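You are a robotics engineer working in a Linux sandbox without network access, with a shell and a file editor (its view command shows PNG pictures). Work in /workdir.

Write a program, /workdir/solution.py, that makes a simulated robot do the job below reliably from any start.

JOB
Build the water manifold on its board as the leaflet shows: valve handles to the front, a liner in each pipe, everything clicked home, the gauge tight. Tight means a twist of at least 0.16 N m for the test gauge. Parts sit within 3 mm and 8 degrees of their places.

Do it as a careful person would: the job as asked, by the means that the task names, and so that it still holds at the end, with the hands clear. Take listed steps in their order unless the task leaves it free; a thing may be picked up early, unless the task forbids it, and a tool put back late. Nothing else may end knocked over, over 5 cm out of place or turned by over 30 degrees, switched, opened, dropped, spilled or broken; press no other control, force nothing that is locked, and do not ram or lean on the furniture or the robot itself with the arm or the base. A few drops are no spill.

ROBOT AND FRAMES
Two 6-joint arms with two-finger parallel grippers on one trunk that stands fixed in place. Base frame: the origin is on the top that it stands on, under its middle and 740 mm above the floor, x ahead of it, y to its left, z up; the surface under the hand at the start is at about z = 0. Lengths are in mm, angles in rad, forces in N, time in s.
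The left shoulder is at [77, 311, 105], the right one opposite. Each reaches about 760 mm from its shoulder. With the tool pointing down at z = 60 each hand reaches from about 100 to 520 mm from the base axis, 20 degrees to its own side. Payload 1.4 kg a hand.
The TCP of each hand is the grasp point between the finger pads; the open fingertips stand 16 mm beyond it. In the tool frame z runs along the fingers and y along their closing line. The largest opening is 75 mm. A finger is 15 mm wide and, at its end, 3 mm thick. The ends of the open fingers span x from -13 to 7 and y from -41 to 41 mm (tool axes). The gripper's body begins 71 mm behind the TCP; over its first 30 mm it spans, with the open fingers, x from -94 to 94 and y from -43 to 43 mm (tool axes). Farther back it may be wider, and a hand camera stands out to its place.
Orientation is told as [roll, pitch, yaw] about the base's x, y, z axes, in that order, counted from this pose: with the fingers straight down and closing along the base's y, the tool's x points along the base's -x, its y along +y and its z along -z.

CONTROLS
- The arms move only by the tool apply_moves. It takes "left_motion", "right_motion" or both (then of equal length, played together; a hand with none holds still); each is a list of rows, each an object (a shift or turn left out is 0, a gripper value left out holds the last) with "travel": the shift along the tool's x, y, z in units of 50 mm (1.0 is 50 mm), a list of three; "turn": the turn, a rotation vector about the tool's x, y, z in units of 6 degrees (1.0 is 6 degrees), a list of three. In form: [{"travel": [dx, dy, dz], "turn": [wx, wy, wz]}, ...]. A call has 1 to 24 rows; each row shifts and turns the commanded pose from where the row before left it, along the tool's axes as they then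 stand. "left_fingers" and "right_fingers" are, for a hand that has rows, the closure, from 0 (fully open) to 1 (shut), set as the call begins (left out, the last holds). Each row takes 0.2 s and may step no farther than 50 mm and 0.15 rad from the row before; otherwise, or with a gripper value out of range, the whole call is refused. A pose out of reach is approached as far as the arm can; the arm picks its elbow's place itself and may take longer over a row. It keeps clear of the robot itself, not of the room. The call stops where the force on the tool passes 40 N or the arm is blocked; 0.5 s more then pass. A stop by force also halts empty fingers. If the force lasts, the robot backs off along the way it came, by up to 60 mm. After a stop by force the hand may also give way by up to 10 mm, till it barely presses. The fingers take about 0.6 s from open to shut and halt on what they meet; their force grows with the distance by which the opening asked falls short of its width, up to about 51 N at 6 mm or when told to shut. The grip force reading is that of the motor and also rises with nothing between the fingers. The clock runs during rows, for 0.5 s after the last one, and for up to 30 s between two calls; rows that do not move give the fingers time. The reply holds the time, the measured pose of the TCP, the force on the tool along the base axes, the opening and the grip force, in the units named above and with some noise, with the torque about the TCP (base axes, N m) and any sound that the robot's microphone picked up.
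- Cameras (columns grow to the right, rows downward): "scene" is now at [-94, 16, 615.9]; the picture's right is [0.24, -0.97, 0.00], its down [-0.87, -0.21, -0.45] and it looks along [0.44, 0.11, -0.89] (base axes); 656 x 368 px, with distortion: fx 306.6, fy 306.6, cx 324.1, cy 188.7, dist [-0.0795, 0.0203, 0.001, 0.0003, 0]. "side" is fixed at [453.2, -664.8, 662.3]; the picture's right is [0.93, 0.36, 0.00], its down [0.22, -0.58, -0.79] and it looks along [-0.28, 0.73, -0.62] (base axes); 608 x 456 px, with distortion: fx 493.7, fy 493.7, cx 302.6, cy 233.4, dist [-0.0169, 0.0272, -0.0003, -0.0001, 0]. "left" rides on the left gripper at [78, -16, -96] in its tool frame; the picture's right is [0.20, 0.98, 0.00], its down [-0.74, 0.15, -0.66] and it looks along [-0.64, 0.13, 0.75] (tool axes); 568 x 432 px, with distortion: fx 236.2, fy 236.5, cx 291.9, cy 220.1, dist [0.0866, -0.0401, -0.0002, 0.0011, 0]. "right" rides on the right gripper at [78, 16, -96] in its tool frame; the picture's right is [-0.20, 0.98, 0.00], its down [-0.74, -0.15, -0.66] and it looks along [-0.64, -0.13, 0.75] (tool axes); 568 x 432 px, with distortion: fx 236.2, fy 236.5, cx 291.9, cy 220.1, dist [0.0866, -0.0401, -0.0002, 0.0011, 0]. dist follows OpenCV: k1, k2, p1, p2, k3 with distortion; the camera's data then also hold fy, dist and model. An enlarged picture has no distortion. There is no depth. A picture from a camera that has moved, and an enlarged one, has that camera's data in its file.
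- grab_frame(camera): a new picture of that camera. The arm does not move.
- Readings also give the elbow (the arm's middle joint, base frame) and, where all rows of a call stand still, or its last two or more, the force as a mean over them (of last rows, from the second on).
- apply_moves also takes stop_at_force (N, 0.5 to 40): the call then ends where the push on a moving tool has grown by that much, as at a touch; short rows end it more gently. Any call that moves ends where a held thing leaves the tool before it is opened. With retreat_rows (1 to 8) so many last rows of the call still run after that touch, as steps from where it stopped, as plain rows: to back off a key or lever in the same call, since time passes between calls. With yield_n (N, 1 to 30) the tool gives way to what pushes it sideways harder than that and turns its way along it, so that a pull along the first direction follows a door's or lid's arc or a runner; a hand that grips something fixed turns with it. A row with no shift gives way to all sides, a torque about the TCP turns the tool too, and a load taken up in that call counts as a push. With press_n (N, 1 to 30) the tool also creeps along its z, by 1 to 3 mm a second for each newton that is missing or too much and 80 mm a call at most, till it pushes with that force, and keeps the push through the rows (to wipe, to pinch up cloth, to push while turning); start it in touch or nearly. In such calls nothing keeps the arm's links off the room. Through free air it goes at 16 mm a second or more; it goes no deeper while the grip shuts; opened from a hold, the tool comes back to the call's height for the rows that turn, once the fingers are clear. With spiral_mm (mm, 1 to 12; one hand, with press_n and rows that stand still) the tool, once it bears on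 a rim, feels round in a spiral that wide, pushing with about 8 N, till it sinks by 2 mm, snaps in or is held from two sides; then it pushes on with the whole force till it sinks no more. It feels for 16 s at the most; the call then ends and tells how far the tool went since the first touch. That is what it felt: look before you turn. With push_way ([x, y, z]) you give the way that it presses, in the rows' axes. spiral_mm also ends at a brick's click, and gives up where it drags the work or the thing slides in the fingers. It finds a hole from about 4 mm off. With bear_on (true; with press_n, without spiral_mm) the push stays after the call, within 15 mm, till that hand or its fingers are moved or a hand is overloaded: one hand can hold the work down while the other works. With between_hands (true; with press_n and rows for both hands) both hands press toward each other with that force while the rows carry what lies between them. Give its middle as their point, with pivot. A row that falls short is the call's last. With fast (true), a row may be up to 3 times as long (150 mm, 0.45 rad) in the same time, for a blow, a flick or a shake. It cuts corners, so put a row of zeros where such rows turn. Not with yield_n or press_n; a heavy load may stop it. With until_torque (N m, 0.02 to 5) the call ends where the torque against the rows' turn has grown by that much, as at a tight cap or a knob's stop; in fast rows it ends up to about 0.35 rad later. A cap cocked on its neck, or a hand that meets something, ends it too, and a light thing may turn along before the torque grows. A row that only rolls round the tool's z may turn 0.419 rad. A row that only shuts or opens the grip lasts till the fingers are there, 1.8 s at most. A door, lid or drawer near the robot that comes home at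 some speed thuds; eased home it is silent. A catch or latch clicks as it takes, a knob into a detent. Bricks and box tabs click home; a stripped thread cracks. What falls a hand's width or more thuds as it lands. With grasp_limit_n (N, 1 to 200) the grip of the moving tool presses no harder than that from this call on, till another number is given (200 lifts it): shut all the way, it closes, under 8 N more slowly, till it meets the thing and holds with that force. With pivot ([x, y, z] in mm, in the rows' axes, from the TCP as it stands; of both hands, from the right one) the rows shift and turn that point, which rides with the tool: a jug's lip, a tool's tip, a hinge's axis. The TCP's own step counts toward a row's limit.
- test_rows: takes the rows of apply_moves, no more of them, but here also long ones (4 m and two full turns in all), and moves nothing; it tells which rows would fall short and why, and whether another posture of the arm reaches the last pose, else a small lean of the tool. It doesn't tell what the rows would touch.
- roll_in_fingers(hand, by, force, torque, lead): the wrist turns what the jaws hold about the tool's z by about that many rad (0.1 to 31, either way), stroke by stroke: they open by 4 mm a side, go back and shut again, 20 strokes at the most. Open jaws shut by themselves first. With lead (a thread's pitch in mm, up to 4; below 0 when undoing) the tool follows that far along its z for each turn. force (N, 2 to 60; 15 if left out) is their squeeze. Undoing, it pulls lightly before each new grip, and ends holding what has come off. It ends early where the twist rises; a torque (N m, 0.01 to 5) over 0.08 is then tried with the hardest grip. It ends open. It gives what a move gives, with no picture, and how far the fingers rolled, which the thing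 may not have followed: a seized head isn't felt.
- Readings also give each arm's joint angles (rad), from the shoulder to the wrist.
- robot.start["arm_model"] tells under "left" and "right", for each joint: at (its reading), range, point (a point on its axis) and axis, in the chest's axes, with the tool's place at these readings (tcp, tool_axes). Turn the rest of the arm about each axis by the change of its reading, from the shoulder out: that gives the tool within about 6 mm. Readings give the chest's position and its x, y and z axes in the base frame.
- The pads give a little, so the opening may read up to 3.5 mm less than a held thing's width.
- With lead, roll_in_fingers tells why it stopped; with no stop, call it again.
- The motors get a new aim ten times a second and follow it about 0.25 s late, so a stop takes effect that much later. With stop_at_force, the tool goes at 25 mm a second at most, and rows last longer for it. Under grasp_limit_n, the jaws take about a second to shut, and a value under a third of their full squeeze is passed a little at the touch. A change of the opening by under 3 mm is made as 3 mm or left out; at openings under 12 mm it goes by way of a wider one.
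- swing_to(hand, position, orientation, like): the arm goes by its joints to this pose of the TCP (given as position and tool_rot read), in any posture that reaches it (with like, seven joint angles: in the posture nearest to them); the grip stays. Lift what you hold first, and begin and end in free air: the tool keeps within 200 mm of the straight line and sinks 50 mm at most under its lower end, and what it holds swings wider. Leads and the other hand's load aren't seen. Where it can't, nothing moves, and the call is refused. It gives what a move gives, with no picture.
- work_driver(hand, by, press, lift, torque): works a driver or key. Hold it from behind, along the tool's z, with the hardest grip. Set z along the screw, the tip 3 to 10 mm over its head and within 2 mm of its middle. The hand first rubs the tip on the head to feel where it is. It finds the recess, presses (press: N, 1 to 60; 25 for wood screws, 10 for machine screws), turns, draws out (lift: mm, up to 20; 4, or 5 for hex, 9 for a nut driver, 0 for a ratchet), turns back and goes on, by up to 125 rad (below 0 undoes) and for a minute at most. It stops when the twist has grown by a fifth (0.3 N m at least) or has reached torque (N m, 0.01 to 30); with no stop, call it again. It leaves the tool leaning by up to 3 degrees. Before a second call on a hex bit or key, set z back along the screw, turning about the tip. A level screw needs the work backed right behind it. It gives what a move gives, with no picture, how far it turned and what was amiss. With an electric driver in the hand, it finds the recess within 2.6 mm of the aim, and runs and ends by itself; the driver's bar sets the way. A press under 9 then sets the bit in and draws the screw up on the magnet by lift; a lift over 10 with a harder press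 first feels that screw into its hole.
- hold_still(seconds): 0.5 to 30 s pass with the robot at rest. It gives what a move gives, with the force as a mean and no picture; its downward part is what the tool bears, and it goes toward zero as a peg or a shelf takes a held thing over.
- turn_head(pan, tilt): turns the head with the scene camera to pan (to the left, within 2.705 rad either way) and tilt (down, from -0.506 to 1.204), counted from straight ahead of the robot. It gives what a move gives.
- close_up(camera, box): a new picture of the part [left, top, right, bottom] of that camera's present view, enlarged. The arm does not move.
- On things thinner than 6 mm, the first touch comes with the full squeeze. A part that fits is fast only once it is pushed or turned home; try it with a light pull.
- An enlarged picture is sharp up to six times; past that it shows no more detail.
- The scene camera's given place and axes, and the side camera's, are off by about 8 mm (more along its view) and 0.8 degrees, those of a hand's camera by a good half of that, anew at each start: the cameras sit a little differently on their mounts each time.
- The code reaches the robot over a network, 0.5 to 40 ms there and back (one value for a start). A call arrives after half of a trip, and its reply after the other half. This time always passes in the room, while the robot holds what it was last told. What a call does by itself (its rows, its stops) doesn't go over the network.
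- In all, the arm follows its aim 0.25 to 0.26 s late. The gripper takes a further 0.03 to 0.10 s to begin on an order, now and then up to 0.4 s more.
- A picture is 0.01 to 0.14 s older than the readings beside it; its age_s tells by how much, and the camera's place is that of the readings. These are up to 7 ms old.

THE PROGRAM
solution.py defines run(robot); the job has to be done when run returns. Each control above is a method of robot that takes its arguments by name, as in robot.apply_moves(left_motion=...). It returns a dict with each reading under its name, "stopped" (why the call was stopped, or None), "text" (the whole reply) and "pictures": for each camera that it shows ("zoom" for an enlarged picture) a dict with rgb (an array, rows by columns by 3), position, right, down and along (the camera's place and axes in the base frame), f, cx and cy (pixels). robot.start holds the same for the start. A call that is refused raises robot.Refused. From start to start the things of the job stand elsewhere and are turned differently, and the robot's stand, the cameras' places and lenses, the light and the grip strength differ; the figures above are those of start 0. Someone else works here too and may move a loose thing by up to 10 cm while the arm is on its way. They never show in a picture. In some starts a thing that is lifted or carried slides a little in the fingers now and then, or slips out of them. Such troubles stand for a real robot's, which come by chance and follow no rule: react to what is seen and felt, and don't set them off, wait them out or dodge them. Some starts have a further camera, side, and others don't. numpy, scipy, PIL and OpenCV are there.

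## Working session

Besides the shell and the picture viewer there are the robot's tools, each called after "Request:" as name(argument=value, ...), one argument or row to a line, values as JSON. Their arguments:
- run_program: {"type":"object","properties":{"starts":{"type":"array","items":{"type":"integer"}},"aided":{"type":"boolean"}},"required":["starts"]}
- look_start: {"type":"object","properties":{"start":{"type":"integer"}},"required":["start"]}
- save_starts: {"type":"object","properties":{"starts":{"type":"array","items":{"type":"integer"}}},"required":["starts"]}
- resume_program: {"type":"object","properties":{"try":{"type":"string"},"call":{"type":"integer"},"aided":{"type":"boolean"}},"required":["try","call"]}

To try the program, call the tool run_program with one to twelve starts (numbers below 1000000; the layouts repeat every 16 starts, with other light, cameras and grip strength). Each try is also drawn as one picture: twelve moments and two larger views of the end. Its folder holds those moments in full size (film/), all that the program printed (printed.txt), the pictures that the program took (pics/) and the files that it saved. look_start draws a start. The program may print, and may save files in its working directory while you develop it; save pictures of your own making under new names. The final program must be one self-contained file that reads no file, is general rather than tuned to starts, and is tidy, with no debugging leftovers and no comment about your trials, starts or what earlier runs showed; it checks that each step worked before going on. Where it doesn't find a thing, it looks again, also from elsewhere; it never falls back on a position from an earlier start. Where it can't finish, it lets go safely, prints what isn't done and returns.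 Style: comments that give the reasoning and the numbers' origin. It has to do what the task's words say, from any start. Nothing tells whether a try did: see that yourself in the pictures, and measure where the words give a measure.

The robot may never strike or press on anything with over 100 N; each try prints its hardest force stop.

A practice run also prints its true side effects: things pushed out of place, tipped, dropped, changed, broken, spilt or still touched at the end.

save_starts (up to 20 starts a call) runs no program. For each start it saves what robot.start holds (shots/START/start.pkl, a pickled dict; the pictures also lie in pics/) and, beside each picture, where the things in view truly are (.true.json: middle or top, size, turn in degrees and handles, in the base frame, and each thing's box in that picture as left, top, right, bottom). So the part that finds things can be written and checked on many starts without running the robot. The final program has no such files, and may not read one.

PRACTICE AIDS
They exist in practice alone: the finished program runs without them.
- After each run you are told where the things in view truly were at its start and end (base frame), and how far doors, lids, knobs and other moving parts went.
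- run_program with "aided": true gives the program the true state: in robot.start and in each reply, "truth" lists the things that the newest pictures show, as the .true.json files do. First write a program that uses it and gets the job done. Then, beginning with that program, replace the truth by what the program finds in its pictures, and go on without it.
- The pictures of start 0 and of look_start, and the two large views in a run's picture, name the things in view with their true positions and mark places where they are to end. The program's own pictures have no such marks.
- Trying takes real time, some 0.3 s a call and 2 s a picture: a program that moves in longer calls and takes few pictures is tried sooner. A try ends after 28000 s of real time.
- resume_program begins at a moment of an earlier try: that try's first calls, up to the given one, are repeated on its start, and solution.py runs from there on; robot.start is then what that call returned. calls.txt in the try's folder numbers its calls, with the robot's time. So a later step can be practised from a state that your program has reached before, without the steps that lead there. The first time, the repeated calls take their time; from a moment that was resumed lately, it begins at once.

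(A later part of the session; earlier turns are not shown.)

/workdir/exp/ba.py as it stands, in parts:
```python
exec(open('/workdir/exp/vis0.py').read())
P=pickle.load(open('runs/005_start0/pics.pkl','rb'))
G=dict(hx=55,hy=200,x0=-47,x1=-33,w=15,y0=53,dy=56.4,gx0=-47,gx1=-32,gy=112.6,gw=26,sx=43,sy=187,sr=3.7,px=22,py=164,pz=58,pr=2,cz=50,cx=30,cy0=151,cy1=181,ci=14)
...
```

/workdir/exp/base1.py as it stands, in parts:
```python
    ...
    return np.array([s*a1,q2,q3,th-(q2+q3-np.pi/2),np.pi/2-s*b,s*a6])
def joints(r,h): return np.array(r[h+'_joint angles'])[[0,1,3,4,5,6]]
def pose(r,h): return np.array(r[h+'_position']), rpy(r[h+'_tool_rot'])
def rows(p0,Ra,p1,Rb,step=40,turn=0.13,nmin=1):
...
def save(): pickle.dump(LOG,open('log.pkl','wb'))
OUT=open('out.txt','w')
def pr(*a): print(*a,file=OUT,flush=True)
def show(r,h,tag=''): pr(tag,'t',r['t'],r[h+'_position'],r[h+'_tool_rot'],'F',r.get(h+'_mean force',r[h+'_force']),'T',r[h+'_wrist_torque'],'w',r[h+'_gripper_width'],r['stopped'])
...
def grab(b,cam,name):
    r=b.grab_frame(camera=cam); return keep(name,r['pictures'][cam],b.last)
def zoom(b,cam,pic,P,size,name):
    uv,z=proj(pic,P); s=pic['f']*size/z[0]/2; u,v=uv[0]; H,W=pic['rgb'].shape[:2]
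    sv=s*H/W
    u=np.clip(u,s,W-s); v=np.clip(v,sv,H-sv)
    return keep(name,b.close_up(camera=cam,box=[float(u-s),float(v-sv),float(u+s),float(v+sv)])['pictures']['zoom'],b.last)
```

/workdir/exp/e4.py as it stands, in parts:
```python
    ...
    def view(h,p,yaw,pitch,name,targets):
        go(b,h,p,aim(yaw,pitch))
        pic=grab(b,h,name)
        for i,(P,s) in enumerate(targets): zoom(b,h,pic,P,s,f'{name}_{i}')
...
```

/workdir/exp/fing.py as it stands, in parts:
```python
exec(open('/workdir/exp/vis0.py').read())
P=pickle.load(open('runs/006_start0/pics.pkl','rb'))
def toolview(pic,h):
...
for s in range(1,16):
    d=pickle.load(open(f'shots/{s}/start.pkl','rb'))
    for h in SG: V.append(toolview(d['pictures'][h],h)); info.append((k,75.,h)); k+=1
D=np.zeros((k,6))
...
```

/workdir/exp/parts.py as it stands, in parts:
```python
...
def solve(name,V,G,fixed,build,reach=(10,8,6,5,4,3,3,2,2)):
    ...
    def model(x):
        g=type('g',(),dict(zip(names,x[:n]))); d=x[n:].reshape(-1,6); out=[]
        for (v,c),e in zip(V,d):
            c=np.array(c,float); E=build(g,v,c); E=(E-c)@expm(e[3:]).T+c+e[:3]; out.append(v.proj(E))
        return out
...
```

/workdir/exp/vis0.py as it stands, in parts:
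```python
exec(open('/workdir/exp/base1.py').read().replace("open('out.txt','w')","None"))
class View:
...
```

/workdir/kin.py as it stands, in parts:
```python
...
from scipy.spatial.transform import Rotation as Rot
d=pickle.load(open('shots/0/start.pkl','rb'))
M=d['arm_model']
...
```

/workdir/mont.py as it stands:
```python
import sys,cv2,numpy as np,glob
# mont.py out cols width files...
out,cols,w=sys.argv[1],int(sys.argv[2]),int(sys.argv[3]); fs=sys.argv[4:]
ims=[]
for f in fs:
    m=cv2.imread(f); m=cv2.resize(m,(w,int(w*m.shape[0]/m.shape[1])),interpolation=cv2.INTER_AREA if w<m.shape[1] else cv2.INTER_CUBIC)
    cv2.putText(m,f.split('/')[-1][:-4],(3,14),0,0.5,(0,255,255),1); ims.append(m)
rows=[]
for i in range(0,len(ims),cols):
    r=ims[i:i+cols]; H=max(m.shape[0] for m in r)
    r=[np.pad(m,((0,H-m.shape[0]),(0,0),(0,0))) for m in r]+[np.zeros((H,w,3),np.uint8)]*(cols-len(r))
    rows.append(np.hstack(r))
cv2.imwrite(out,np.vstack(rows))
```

View /workdir/view/m.png

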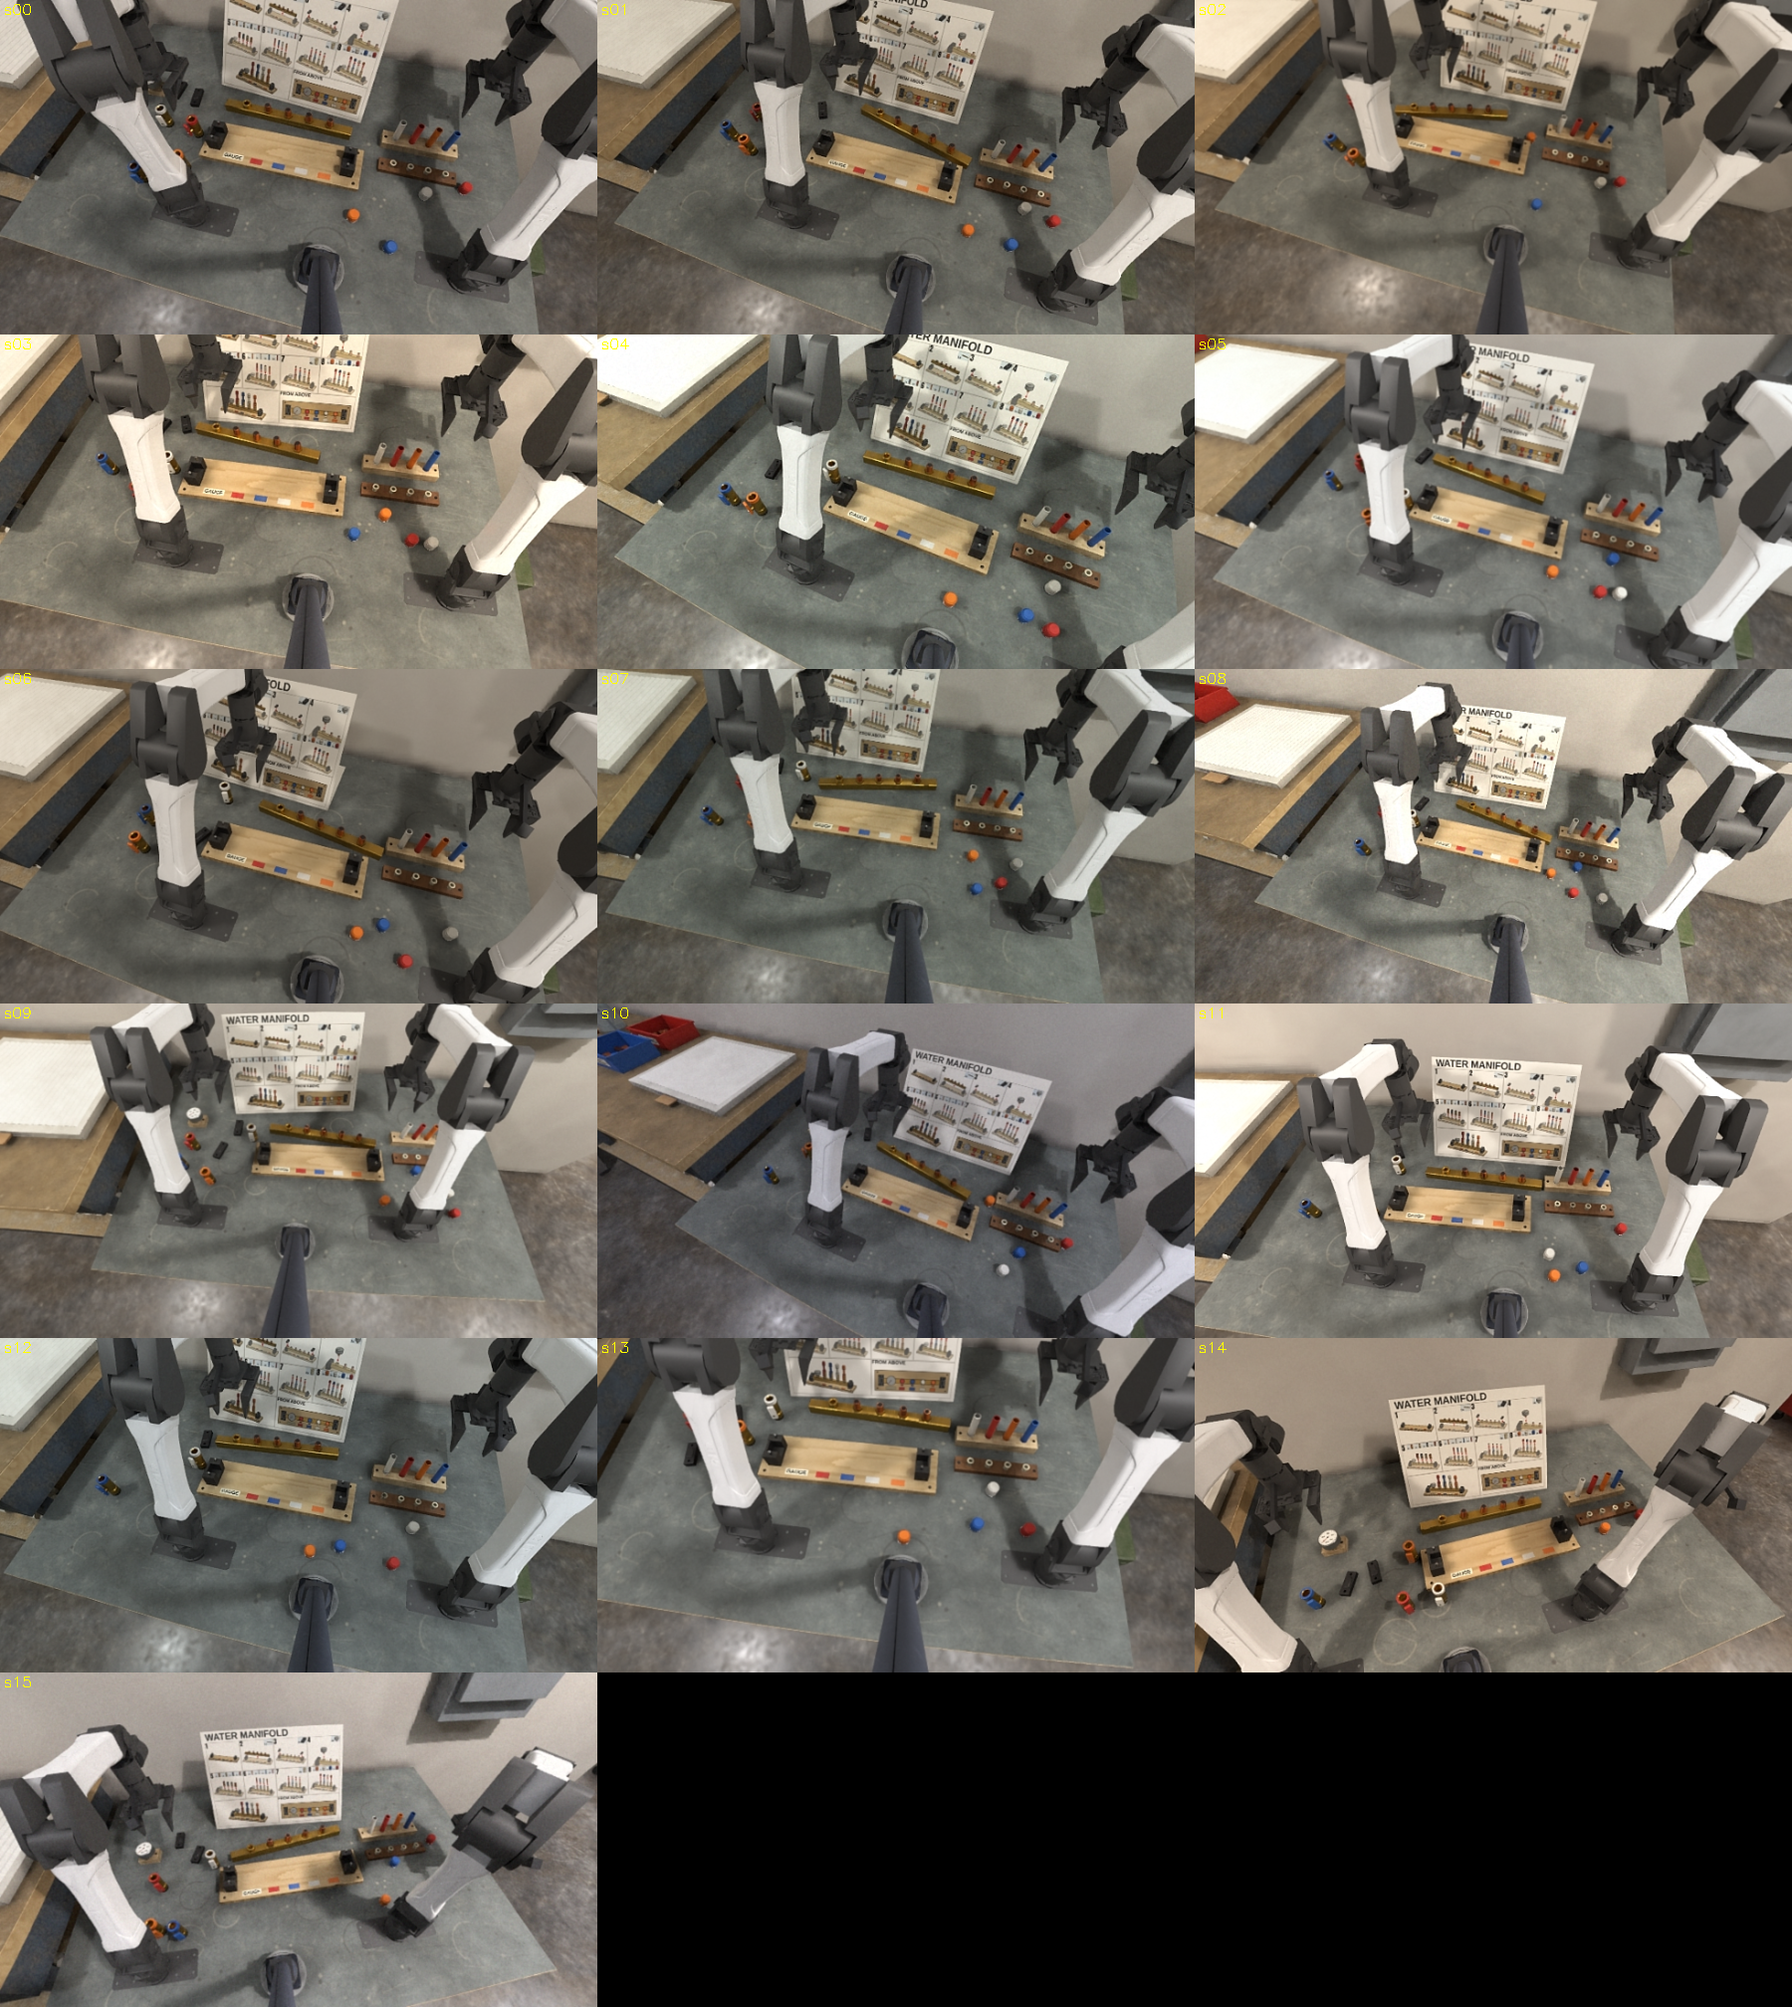

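```bash
cd /workdir; df -h . | tail -1; cat exp/fing.py | head -60; python3 - <<'E'
import pickle,numpy as np
exec(open('exp/base1.py').read().replace("open('out.txt','w')","None"))
for s in (0,1,2,3):
    d=pickle.load(open(f'shots/{s}/start.pkl','rb'))
    p,R=pose(d,'left'); c=d['pictures']['left']
    print(R.T@(np.array(c['position'])-p), R.T@np.array(c['along']), c['along'], {k:v for k,v in c.items() if k not in ('rgb','position','right','down','along')})
P=pickle.load(open('runs/006_start0/pics.pkl','rb'))
for k in ('a','a_0','a_1'):
    print(k,{a:b for a,b in P[k][0].items() if a!='rgb'},P[k][0]['rgb'].shape)
print(list(P), list(pickle.load(open('runs/005_start0/pics.pkl','rb'))), list(pickle.load(open('runs/007_start0/pics.pkl','rb'))))
L=pickle.load(open('runs/006_start0/log.pkl','rb'))
for l in L:
    if l[0] in('grab_frame','close_up'): print(l[0],l[2]); 
    if l[0]=='close_up': break
E
```

```text
/dev/vda        252G  1.6G   80G   2% /
exec(open('/workdir/exp/vis0.py').read())
P=pickle.load(open('runs/006_start0/pics.pkl','rb'))
def toolview(pic,h):
    v=View(pic); s=SG[h]
    A=np.array([[-.203*s,.979,0],[-.739,-.153*s,-.656],[-.6425,-.1335*s,.755]]); u,_,w=np.linalg.svd(A); v.R=u@w; v.p=np.array([78.,16.3*s,-96.3]); return v
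ZR=[13,8,1,-11,-41]; ZF=[13,7,1,-5,-13,-41]
g0=np.r_[[-6.8,-11.4,-17.6,-28.4,-55.5],[0,0,0,0.7,2.5],[6.2,6.2,6.2,6.2,6.4,7],[3.1,4.2,5.2,6.3,7.8,21],15]
def finger(g,s,w,inner):
    r=np.c_[g[:5],s*(w/2+g[5:10]),ZR]; f=np.c_[g[10:16],s*(w/2+g[16:22]),ZF]
    E=[seg(f[i],f[i+1],n) for i,n in enumerate((4,4,4,5,16))]
    if inner: E+=[seg(r[i],r[i+1],n) for i,n in enumerate((3,4,6,14))]+[seg([-3,s*w/2,g[22]],[4,s*w/2,g[22]],3),seg([4.5,s*w/2,g[22]],[4.5,s*(w/2+2.5),g[22]],3)]
    return np.vstack(E)
def both(g,w,h): return np.vstack([finger(g,s,w,w/2>SG[h]*s*16+5) for s in(-1,1)])
V=[];info=[]
for k,h in enumerate(('left','right')):
    for c in (0,0.35,0.65):
        pic,r=P[f'f{h}{c}']; V.append(toolview(pic,h)); info.append((k,r[h+'_gripper_width'],h))
k=2
for s in range(1,16):
    d=pickle.load(open(f'shots/{s}/start.pkl','rb'))
    for h in SG: V.append(toolview(d['pictures'][h],h)); info.append((k,75.,h)); k+=1
D=np.zeros((k,6))
for j in range(k):
    ii=[i for i in range(len(V)) if info[i][0]==j]; v=V[ii[0]]; E=both(g0,75,info[ii[0]][2])
    gm=np.minimum(np.hypot(*[np.linalg.norm(cv2.Sobel(cv2.GaussianBlur(v.img,(0,0),1.5),-1,*o),axis=2) for o in((1,0),(0,1))]),60)
    best=max(((cv2.remap(gm,*v.proj(E[None,:,0],np.r_[v.R.T@[a,b,c],0,0,0]).astype(np.float32).transpose(2,0,1),cv2.INTER_LINEAR).sum(),a,b,c) for a in np.arange(-9,9.1,.75) for b in np.arange(-9,9.1,.75) for c in np.arange(-9,9.1,3)))
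    D[j]=fit([V[i] for i in ii],lambda x:[V[i].proj(both(g0,*info[i][1:]),x) for i in ii],np.r_[v.R.T@best[1:],0,0,0],[4]*3+[.008]*3,[6,5,4,3,3],np.zeros(6))[0]
def model(x):
    d=x[23:].reshape(-1,6); C={}
    for j,w,h in info:
        if (w,h) not in C: C[w,h]=both(x[:23],w,h)
    return [v.proj(C[w,h],d[j]) for v,(j,w,h) in zip(V,info)]
sig=np.r_[np.ones(23)*3,np.tile([3]*3+[.006]*3,k)]; sig[22]=.001; sig[5:7]=.2
x,r,ok,sd=fit(V,model,np.r_[g0,D.ravel()],sig,[5,4,4,3,3,2,2,1.5,1.5],np.r_[g0,0*D.ravel()])
np.set_printoptions(precision=2)
print(np.c_[x[:5],x[5:10],ZR].tolist().__repr__()[:0],np.c_[x[:5],x[5:10],ZR],np.c_[x[10:16],x[16:22],ZF]); d=x[23:].reshape(-1,6).copy(); d[:,3:]*=57.3
print(d[:6]); print('mean',d.mean(0),'sd',d.std(0),'max',abs(d).max(0)); print((ok&(abs(r)<.5)).mean(), sd[23:].reshape(-1,6).mean(0))
U=model(x)
for i in (1,4,3,12): draw(V[i],U[i],f'view/f{i}.png')
[ 78.84  -16.756 -96.916] [-0.642  0.135  0.755] [ 0.634  0.134 -0.761] {'f': 236.2, 'cx': 291.9, 'cy': 220.1, 'fy': 236.5, 'dist': array([ 0.087, -0.04 , -0.   ,  0.001,  0.   ]), 'model': 'radial', 'age_s': 0.056}
[ 79.072 -15.886 -97.08 ] [-0.642  0.131  0.755] [ 0.633  0.127 -0.763] {'f': 236.2, 'cx': 291.9, 'cy': 220.1, 'fy': 236.5, 'dist': array([ 0.087, -0.04 , -0.   ,  0.001,  0.   ]), 'model': 'radial', 'age_s': 0.031}
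[ 77.546 -16.784 -96.834] [-0.642  0.133  0.755] [ 0.623  0.129 -0.772] {'f': 236.2, 'cx': 291.9, 'cy': 220.1, 'fy': 236.5, 'dist': array([ 0.087, -0.04 , -0.   ,  0.001,  0.   ]), 'model': 'radial', 'age_s': 0.111}
[ 78.2   -17.033 -96.701] [-0.643  0.134  0.754] [ 0.634  0.132 -0.762] {'f': 236.2, 'cx': 291.9, 'cy': 220.1, 'fy': 236.5, 'dist': array([ 0.087, -0.04 , -0.   ,  0.001,  0.   ]), 'model': 'radial', 'age_s': 0.019}
a {'position': array([250. , 175.2, 207.7]), 'right': array([-0.204,  0.979,  0.001]), 'down': array([0.737, 0.153, 0.658]), 'along': array([ 0.644,  0.135, -0.753]), 'f': 236.2, 'cx': 291.9, 'cy': 220.1, 'fy': 236.5, 'dist': array([ 0.087, -0.04 , -0.   ,  0.001,  0.   ]), 'model': 'radial', 'age_s': 0.024} (432, 568, 3)
a_0 {'position': array([249.8, 175. , 208. ]), 'right': array([-0.203,  0.979,  0.002]), 'down': array([0.737, 0.151, 0.658]), 'along': array([ 0.645,  0.135, -0.753]), 'f': 938.5, 'cx': 90.0, 'cy': 268.7, 'age_s': 0.051} (434, 568, 3)
a_1 {'position': array([249.8, 174.9, 208. ]), 'right': array([-0.202,  0.979,  0.001]), 'down': array([0.737, 0.151, 0.658]), 'along': array([ 0.645,  0.134, -0.753]), 'f': 875.7, 'cx': 472.6, 'cy': 346.4, 'age_s': 0.044} (434, 568, 3)
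['fright0', 'fright0.35', 'fright0.65', 'fright1.0', 'fleft0', 'fleft0.35', 'fleft0.65', 'fleft1.0', 'gside', 's', 'gfront', 'a', 'a_0', 'a_1', 'b0', 'b', 'b_0', 'b_1', 'c', 'c_0', 'd', 'd_0', 'd_1', 'e0', 'e', 'e_0'] ['s', 's0', 's1', 's2', 'left0', 'left1', 'left2', 'left3', 'left4', 'left5', 'left6', 'left7', 'right0', 'right1', 'right2', 'right3', 'right4', 'right5', 'right6', 'shut0', 'shut40'] ['side', 'gs', 'gs2']
close_up {'stopped': None, 'text': '2.08 times; it has an f, cx and cy of its own', '2.08 times; it has an f, cx and cy of its own': '', 'truth': [{'name': 'brass manifold bar', 'centre': [364.0, 159.0, 26.0], 'size': [350.0, 26.0, 51.0], 'yaw': -93.0, 'tilt': 0, 'foot_top_z': [0.0, 51.0]}, {'name': 'pipe liner', 'centre': [285.0, -127.0, 18.0], 'size': [15.0, 15.0, 20.0], 'yaw': -90.0, 'tilt': 0, 'foot_top_z': [8.0, 28.0]}, {'name': 'pipe liner', 'centre': [285.0, -169.0, 18.0], 'size': [15.0, 15.0, 20.0], 'yaw': -90.0, 'tilt': 0, 'foot_top_z': [8.0, 28.0]}, {'name': 'pipe liner', 'centre': [285.0, -211.0, 18.0], 'size': [15.0, 15.0, 20.0], 'yaw': -90.0, 'tilt': 0, 'foot_top_z': [8.0, 28.0]}, {'name': 'pipe liner', 'centre': [285.0, -253.0, 18.0], 'size': [15.0, 15.0, 20.0], 'yaw': -90.0, 'tilt': 0, 'foot_top_z': [8.0, 28.0]}, {'name': 'saddle clamp', 'centre': [401.0, 497.0, 9.0], 'size': [24.0, 60.0, 18.0], 'yaw': -92.0, 'tilt': 0, 'foot_top_z': [0.0, 18.0]}, {'name': 'saddle clamp', 'centre': [385.0, 432.0, 9.0], 'size': [24.0, 60.0, 18.0], 'yaw': -81.0, 'tilt': 0, 'foot_top_z': [0.0, 18.0]}, {'name': 'test gauge', 'centre': [390.0, 565.0, 31.0], 'size': [50.0, 50.0, 45.0], 'yaw': -90.0, 'tilt': 0, 'foot_top_z': [8.0, 53.0]}, {'name': 'red ball valve', 'centre': [264.0, 380.0, 33.0], 'size': [26.0, 38.0, 66.0], 'yaw': -116.0, 'tilt': 0, 'foot_top_z':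 [0.0, 66.0]}, {'name': 'blue ball valve', 'centre': [109.0, 454.0, 33.0], 'size': [26.0, 38.0, 66.0], 'yaw': -70.0, 'tilt': 0, 'foot_top_z': [0.0, 66.0]}, {'name': 'white ball valve', 'centre': [277.0, 471.0, 33.0], 'size': [26.0, 38.0, 66.0], 'yaw': -81.0, 'tilt': 0, 'foot_top_z': [0.0, 66.0]}, {'name': 'orange ball valve', 'centre': [161.0, 371.0, 33.0], 'size': [26.0, 38.0, 66.0], 'yaw': -114.0, 'tilt': 0, 'foot_top_z': [0.0, 66.0]}, {'name': 'red pipe length', 'centre': [360.0, -169.0, 48.0], 'size': [16.0, 16.0, 84.0], 'yaw': -90.0, 'tilt': 0, 'foot_top_z': [6.0, 90.0]}, {'name': 'blue pipe length', 'centre': [360.0, -253.0, 48.0], 'size': [16.0, 16.0, 84.0], 'yaw': -90.0, 'tilt': 0, 'foot_top_z': [6.0, 90.0]}, {'name': 'white pipe length', 'centre': [360.0, -127.0, 48.0], 'size': [16.0, 16.0, 84.0], 'yaw': -90.0, 'tilt': 0, 'foot_top_z': [6.0, 90.0]}, {'name': 'orange pipe length', 'centre': [360.0, -211.0, 48.0], 'size': [16.0, 16.0, 84.0], 'yaw': -90.0, 'tilt': 0, 'foot_top_z': [6.0, 90.0]}]}
```

```bash
cd /workdir; python3 mont.py view/m.png 2 800 runs/006_start0/{gfront,gside,fleft0,fright0.65}.png runs/007_start0/{gs,gs2}.png
```

```text
(no output)
```

View /workdir/view/m.png

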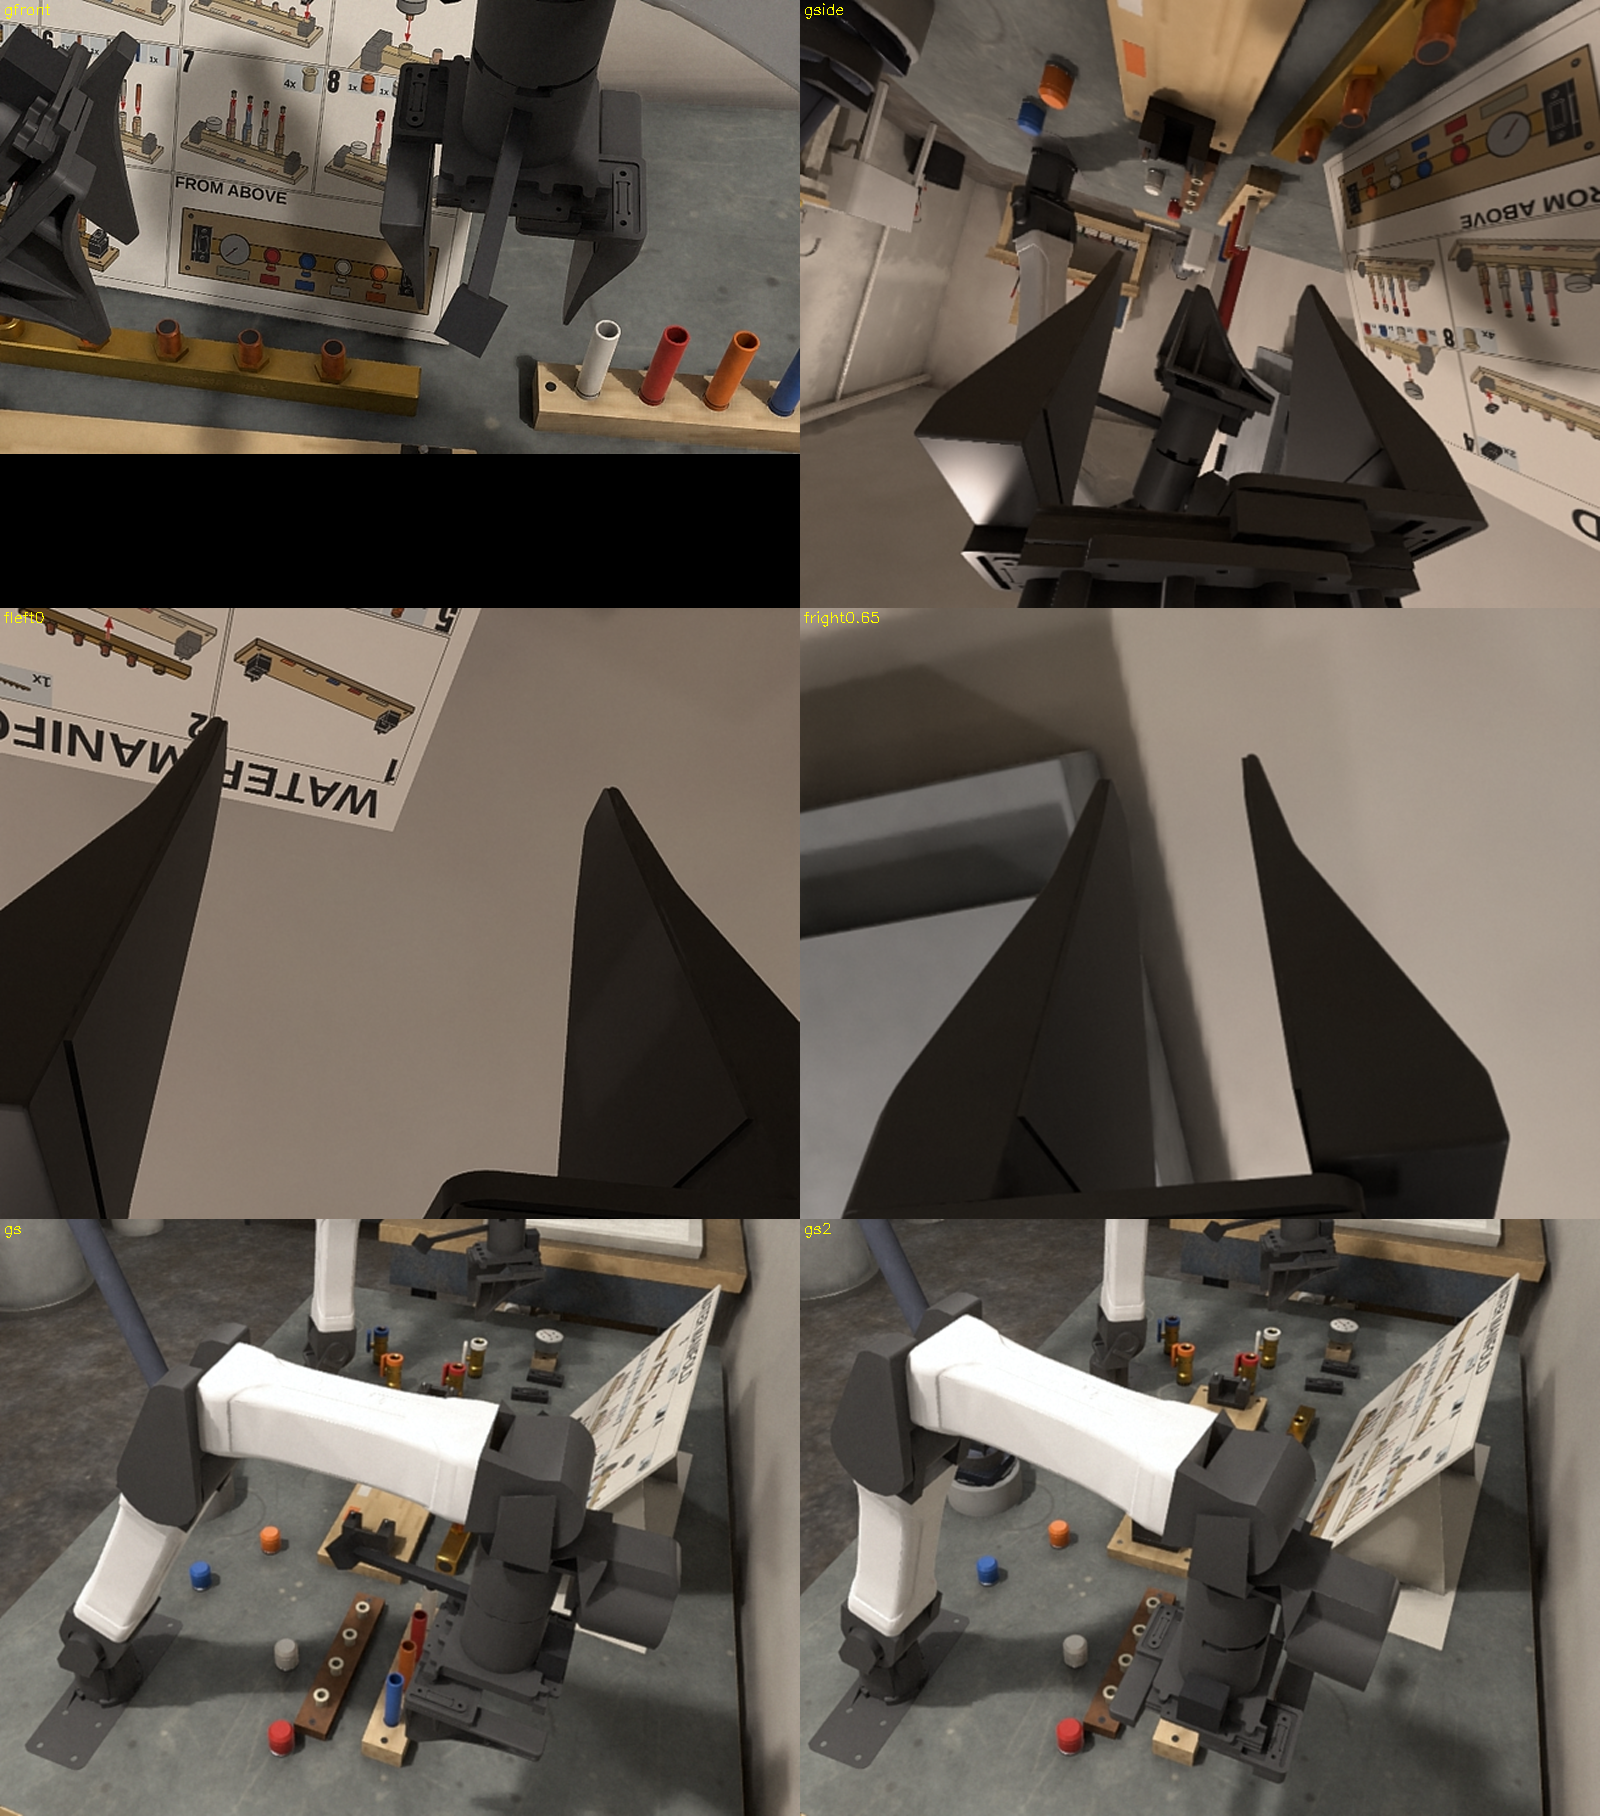

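```bash
mkdir -p /workdir/src /workdir/dev; cd /workdir; cat > src/a_geo.py <<'E'
"""Builds the water manifold of the leaflet with two soft arms.

The arms' readings are off by more than the parts' fits allow, so every move that matters is
aimed by sight. One Kalman filter holds the poses of all things together with the errors of the
arms and of the camera mounts; each picture refines it by matching the edges of simple models.
Lengths are in mm, angles in rad, forces in N.
"""
import cv2
import numpy as np
from scipy.spatial import ConvexHull

UP = np.array([0.0, 0.0, 1.0])
DEG = np.pi / 180


class Trouble(Exception):
    """A step that cannot be finished."""


# ---------------------------------------------------------------------------------------------
# Poses, as 4 x 4 matrices
# ---------------------------------------------------------------------------------------------

def spin(axis, angle):
    """Rotation about the x (0), y (1) or z (2) axis; an array of angles gives a stack."""
    angle = np.asarray(angle, float)
    i, j = (axis + 1) % 3, (axis + 2) % 3
    pose = np.zeros(angle.shape + (4, 4))
    pose[..., axis, axis] = pose[..., 3, 3] = 1
    pose[..., i, i] = pose[..., j, j] = np.cos(angle)
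    pose[..., j, i] = np.sin(angle)
    pose[..., i, j] = -np.sin(angle)
    return pose


def shift(x=0.0, y=0.0, z=0.0):
    """Translation; arrays give a stack."""
    offset = np.stack(np.broadcast_arrays(x, y, z), -1)
    pose = np.zeros(offset.shape[:-1] + (4, 4)) + np.eye(4)
    pose[..., :3, 3] = offset
    return pose


def nudge(six):
    """The pose given by a shift and a rotation vector."""
    pose = shift(*six[:3])
    pose[:3, :3] = cv2.Rodrigues(np.array(six[3:], float))[0]
    return pose


def as_six(pose):
    """The inverse of nudge, exact also for the smallest turns."""
    rot = pose[:3, :3]
    half = np.array([rot[2, 1] - rot[1, 2], rot[0, 2] - rot[2, 0], rot[1, 0] - rot[0, 1]]) / 2
    turn = half if np.trace(rot) > 2.9999 else cv2.Rodrigues(np.ascontiguousarray(rot))[0][:, 0]
    return np.r_[pose[:3, 3], turn]


def inverse(pose):
    back = np.zeros_like(pose)
    back[..., :3, :3] = np.swapaxes(pose[..., :3, :3], -1, -2)
    back[..., :3, 3:] = -back[..., :3, :3] @ pose[..., :3, 3:]
    back[..., 3, 3] = 1
    return back


def carry(pose, points):
    """Points (n, 3) taken along by a pose or by a stack of poses."""
    return points @ np.swapaxes(pose[..., :3, :3], -1, -2) + pose[..., None, :3, 3]


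def twist_map(pose):
    """Turns a small move in the pose's own axes into the same move about the base's origin."""
    rot = pose[:3, :3]
    out = np.zeros((6, 6))
    out[:3, :3] = out[3:, 3:] = rot
    out[:3, 3:] = np.cross(pose[:3, 3], rot.T).T
    return out


def length(vectors):
    return np.linalg.norm(vectors, axis=-1)


def unit(vectors):
    return vectors / np.maximum(length(vectors), 1e-9)[..., None]


def wrap(angle):
    return (angle + np.pi) % (2 * np.pi) - np.pi


def heading(pose):
    return np.arctan2(pose[1, 0], pose[0, 0])


def lean(pose):
    """Angle between a pose's z axis and the vertical."""
    return np.arccos(np.clip(pose[2, 2], -1, 1))


# ---------------------------------------------------------------------------------------------
# Shapes: convex solids that hide and obstruct, edges to match, and spots of known colour
# ---------------------------------------------------------------------------------------------

class Solid:
    def __init__(self, corners):
        hull = ConvexHull(corners)
        self.corners = hull.points[hull.vertices]
        self.faces = hull.points[hull.simplices]
        self.planes = np.unique(hull.equations.round(4), axis=0)
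        self.centre = (self.corners.min(0) + self.corners.max(0)) / 2
        self.radius = length(self.corners - self.centre).max()

    def hides(self, eye, points, grow):
        """Which sight lines from the eye to the points pass through the solid, grown by so much."""
        rays = unit(points - eye)
        along = rays @ (self.centre - eye)
        aside = np.sum((self.centre - eye) ** 2) - along ** 2
        near = np.flatnonzero(aside < (self.radius + 2 * abs(grow)) ** 2)
        hidden = np.zeros(len(points), bool)
        if len(near):
            first = self.planes[:, :3] @ eye + self.planes[:, 3] - grow
            last = points[near] @ self.planes[:, :3].T + self.planes[:, 3] - grow
            cut = first / (first - last + 1e-9)
            enter = np.where(first > 0, np.where(last > 0, 2, cut), 0).max(1)
            leave = np.where(last > 0, cut, 1).min(1, where=first <= 0, initial=1)
            hidden[near] = enter < leave
        return hidden

    def skin(self, spacing):
        """Points all over the surface, about so far apart."""
        points = [self.corners]
        for a, b, c in self.faces:
            n = int(length(np.array([b - a, c - a, c - b])).max() / spacing * 1.5) + 1
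            i, j = np.array([(i, j) for i in range(n + 1) for j in range(n + 1 - i)]).T / n
            points.append(a + np.outer(i, b - a) + np.outer(j, c - a))
        points = np.vstack(points)
        return points[np.unique(np.floor(points / spacing), axis=0, return_index=True)[1]]


class Shape:
    """A thing's model in its own frame, with its edges sampled `step` apart."""

    def __init__(self, step):
        self.step = step
        self.solids = []
        self.edges = np.zeros((0, 7))   # point, direction, number of the edge
        self.flanks = np.zeros((0, 6))  # point on a round solid's axis, radius, slope, number
        self.spots = np.zeros((0, 4))   # point, number of the colour
        self.count = 0

    def solid(self, corners):
        self.solids.append(Solid(np.array(corners, float)))

    def box(self, xs, ys, zs):
        self.solid([(x, y, z) for x in xs for y in ys for z in zs])

    def edge(self, points, directions):
        rows = np.c_[points, directions, np.full(len(points), self.count)]
        self.edges = np.vstack([self.edges, rows])
        self.count += 1

    def lines(self, *corners):
        corners = np.array(corners, float)
        for a, b in zip(corners, corners[1:]):
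            n = max(2, int(length(b - a) / self.step))
            self.edge(a + np.outer((np.arange(n) + 1) / (n + 1), b - a), [unit(b - a)] * n)

    def ring(self, radius, z, at=(0, 0)):
        round_ = circle(max(10, int(2 * np.pi * radius / self.step)))
        self.edge(radius * round_ + [*at, z], np.cross(UP, round_))

    def frame(self, xs, ys, z):
        self.lines(*[(xs[i], ys[j], z) for i, j in ((0, 0), (1, 0), (1, 1), (0, 1), (0, 0))])

    def paint(self, colour, points):
        rows = np.c_[points, np.full(len(points), list(COLOURS).index(colour))]
        self.spots = np.vstack([self.spots, rows])

    def patch(self, colour, xs, ys, zs, counts):
        """Spots spread over a rectangle: so many along each axis."""
        axes = [lo + (hi - lo) * (np.arange(n) + 0.5) / n for (lo, hi), n in zip((xs, ys, zs), counts)]
        self.paint(colour, np.stack(np.meshgrid(*axes), -1).reshape(-1, 3))

    def block(self, xs, ys, zs, foot=True):
        """A box with its edges, those round its foot unless they are known not to show."""
        self.box(xs, ys, zs)
        for z in zs[0 if foot else 1:]:
            self.frame(xs, ys, z)
        for x in xs:
            for y in ys:
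                self.lines((x, y, zs[0]), (x, y, zs[1]))

    def tube(self, radius, zs, colour=None, at=(0, 0), top_radius=None):
        """An upright cylinder or cone, whose outline depends on where it is seen from."""
        slope = ((top_radius or radius) - radius) / (zs[1] - zs[0])
        self.solid(np.vstack([(radius + slope * (z - zs[0])) * circle(12) + [*at, z] for z in zs]))
        n = max(2, int((zs[1] - zs[0]) / self.step))
        z = np.linspace(*zs, n + 2)[1:-1]
        rows = [(*at, h, radius + slope * (h - zs[0]), slope, self.count) for h in z]
        self.flanks = np.vstack([self.flanks, rows])
        self.count += 2
        if colour:
            for h in np.linspace(*zs, int((zs[1] - zs[0]) / 12) + 3)[1:-1]:
                self.paint(colour, (radius + slope * (h - zs[0])) * circle(8) + [*at, h])

    def hides(self, eye, points, grow):
        hidden = np.zeros(len(points), bool)
        for solid in self.solids:
            hidden |= solid.hides(eye, points, grow)
        return hidden

    def seen_from(self, eye):
        """The edge samples and the spots that the shape itself does not hide from the eye."""
        axis, (radius, slope, number) = self.flanks[:, :3], self.flanks[:, 3:].T
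        sight = eye - axis
        cosine = (radius + slope * sight[:, 2]) / np.maximum(length(sight[:, :2]), 1e-6)
        edges = [self.edges]
        for side in (0, 1):
            angle = np.arctan2(sight[:, 1], sight[:, 0]) + (2 * side - 1) * np.arccos(np.clip(cosine, -1, 1))
            out = np.c_[np.cos(angle), np.sin(angle), 0 * angle]
            rows = np.c_[axis + radius[:, None] * out, unit(slope[:, None] * out + UP), number + side]
            edges.append(rows[abs(cosine) < 1])
        edges = np.vstack(edges)
        # The solids are shrunk a little, so that they do not hide what lies on their own faces.
        hidden = self.hides(eye, np.vstack([edges[:, :3], self.spots[:, :3]]), -0.15)
        return edges[~hidden[:len(edges)]], self.spots[~hidden[len(edges):]]

    def corners(self):
        return np.vstack([solid.corners for solid in self.solids])

    def skin(self, spacing):
        return np.vstack([solid.skin(spacing) for solid in self.solids])


def circle(n):
    angle = (np.arange(n) + 0.5) * 2 * np.pi / n
    return np.c_[np.cos(angle), np.sin(angle), np.zeros(n)]

E
cat > src/b_models.py <<'E'

# ---------------------------------------------------------------------------------------------
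# The things of the job. Sizes were measured in enlarged pictures from several sides. A thing's
# origin lies under its middle, z up, as it stands on the table.
# ---------------------------------------------------------------------------------------------

# Ranges of hue (degrees), saturation and brightness (the table's being 1) after white balance.
COLOURS = {
    'red': ((-14, 9), (0.55, 1.0), (0.5, 9)),
    'blue': ((200, 236), (0.42, 1.0), (0.4, 9)),
    'white': (None, (0.0, 0.2), (1.15, 9)),
    'orange': ((14, 30), (0.6, 1.0), (0.85, 9)),
    'brass': ((31, 52), (0.6, 1.0), (0.25, 2.2)),
    'wood': ((22, 44), (0.22, 0.55), (0.8, 9)),
    'brown': ((8, 28), (0.35, 0.7), (0.35, 1.5)),
    'cream': ((25, 65), (0.08, 0.35), (1.1, 9)),
    'black': (None, (0.0, 0.3), (0.0, 0.7)),
}
OUTLETS = ('red', 'blue', 'white', 'orange')    # from the gauge's end, as on the leaflet
STUB_Y = dict(zip(OUTLETS, (52.0, -4.0, -60.0, -116.0)))
PORT_Y, PORT_TOP, STUB_TOP = 112.0, 39.0, 51.0
PIN_X, PIN_Y, PIN_TOP, CRADLE_TOP, CRADLE_FLOOR = 22.0, 163.0, 60.0, 49.5, 24.0
RACK_HOLES = (63.0, 21.0, -21.0, -63.0)


def board_shape():
    shape = Shape(4)
    shape.block((-55, 55), (-200, 200), (0, 12))
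    shape.patch('wood', (-25, 55), (-145, 145), (12, 12), (3, 8, 1))
    for colour, y in STUB_Y.items():
        shape.frame((-47, -32), (y - 15, y + 15), 12)
        if colour != 'white':
            shape.patch(colour, (-46, -33), (y - 14, y + 14), (12, 12), (2, 3, 1))
    shape.frame((-46, -31), (86, 138), 12)
    for end in (-1, 1):
        ys = sorted((150.5 * end, 181 * end))
        shape.box((-13.5, 13.5), ys, (12, CRADLE_FLOOR))
        shape.box((-13.5, 13.5), (176 * end, 181 * end), (12, 46))
        for side in (-1, 1):
            xs = sorted((13.5 * side, 31 * side))
            shape.block(xs, ys, (12, CRADLE_TOP))
            shape.patch('black', xs, ys, (CRADLE_TOP, CRADLE_TOP), (2, 2, 1))
            pin = (PIN_X * side, PIN_Y * end)
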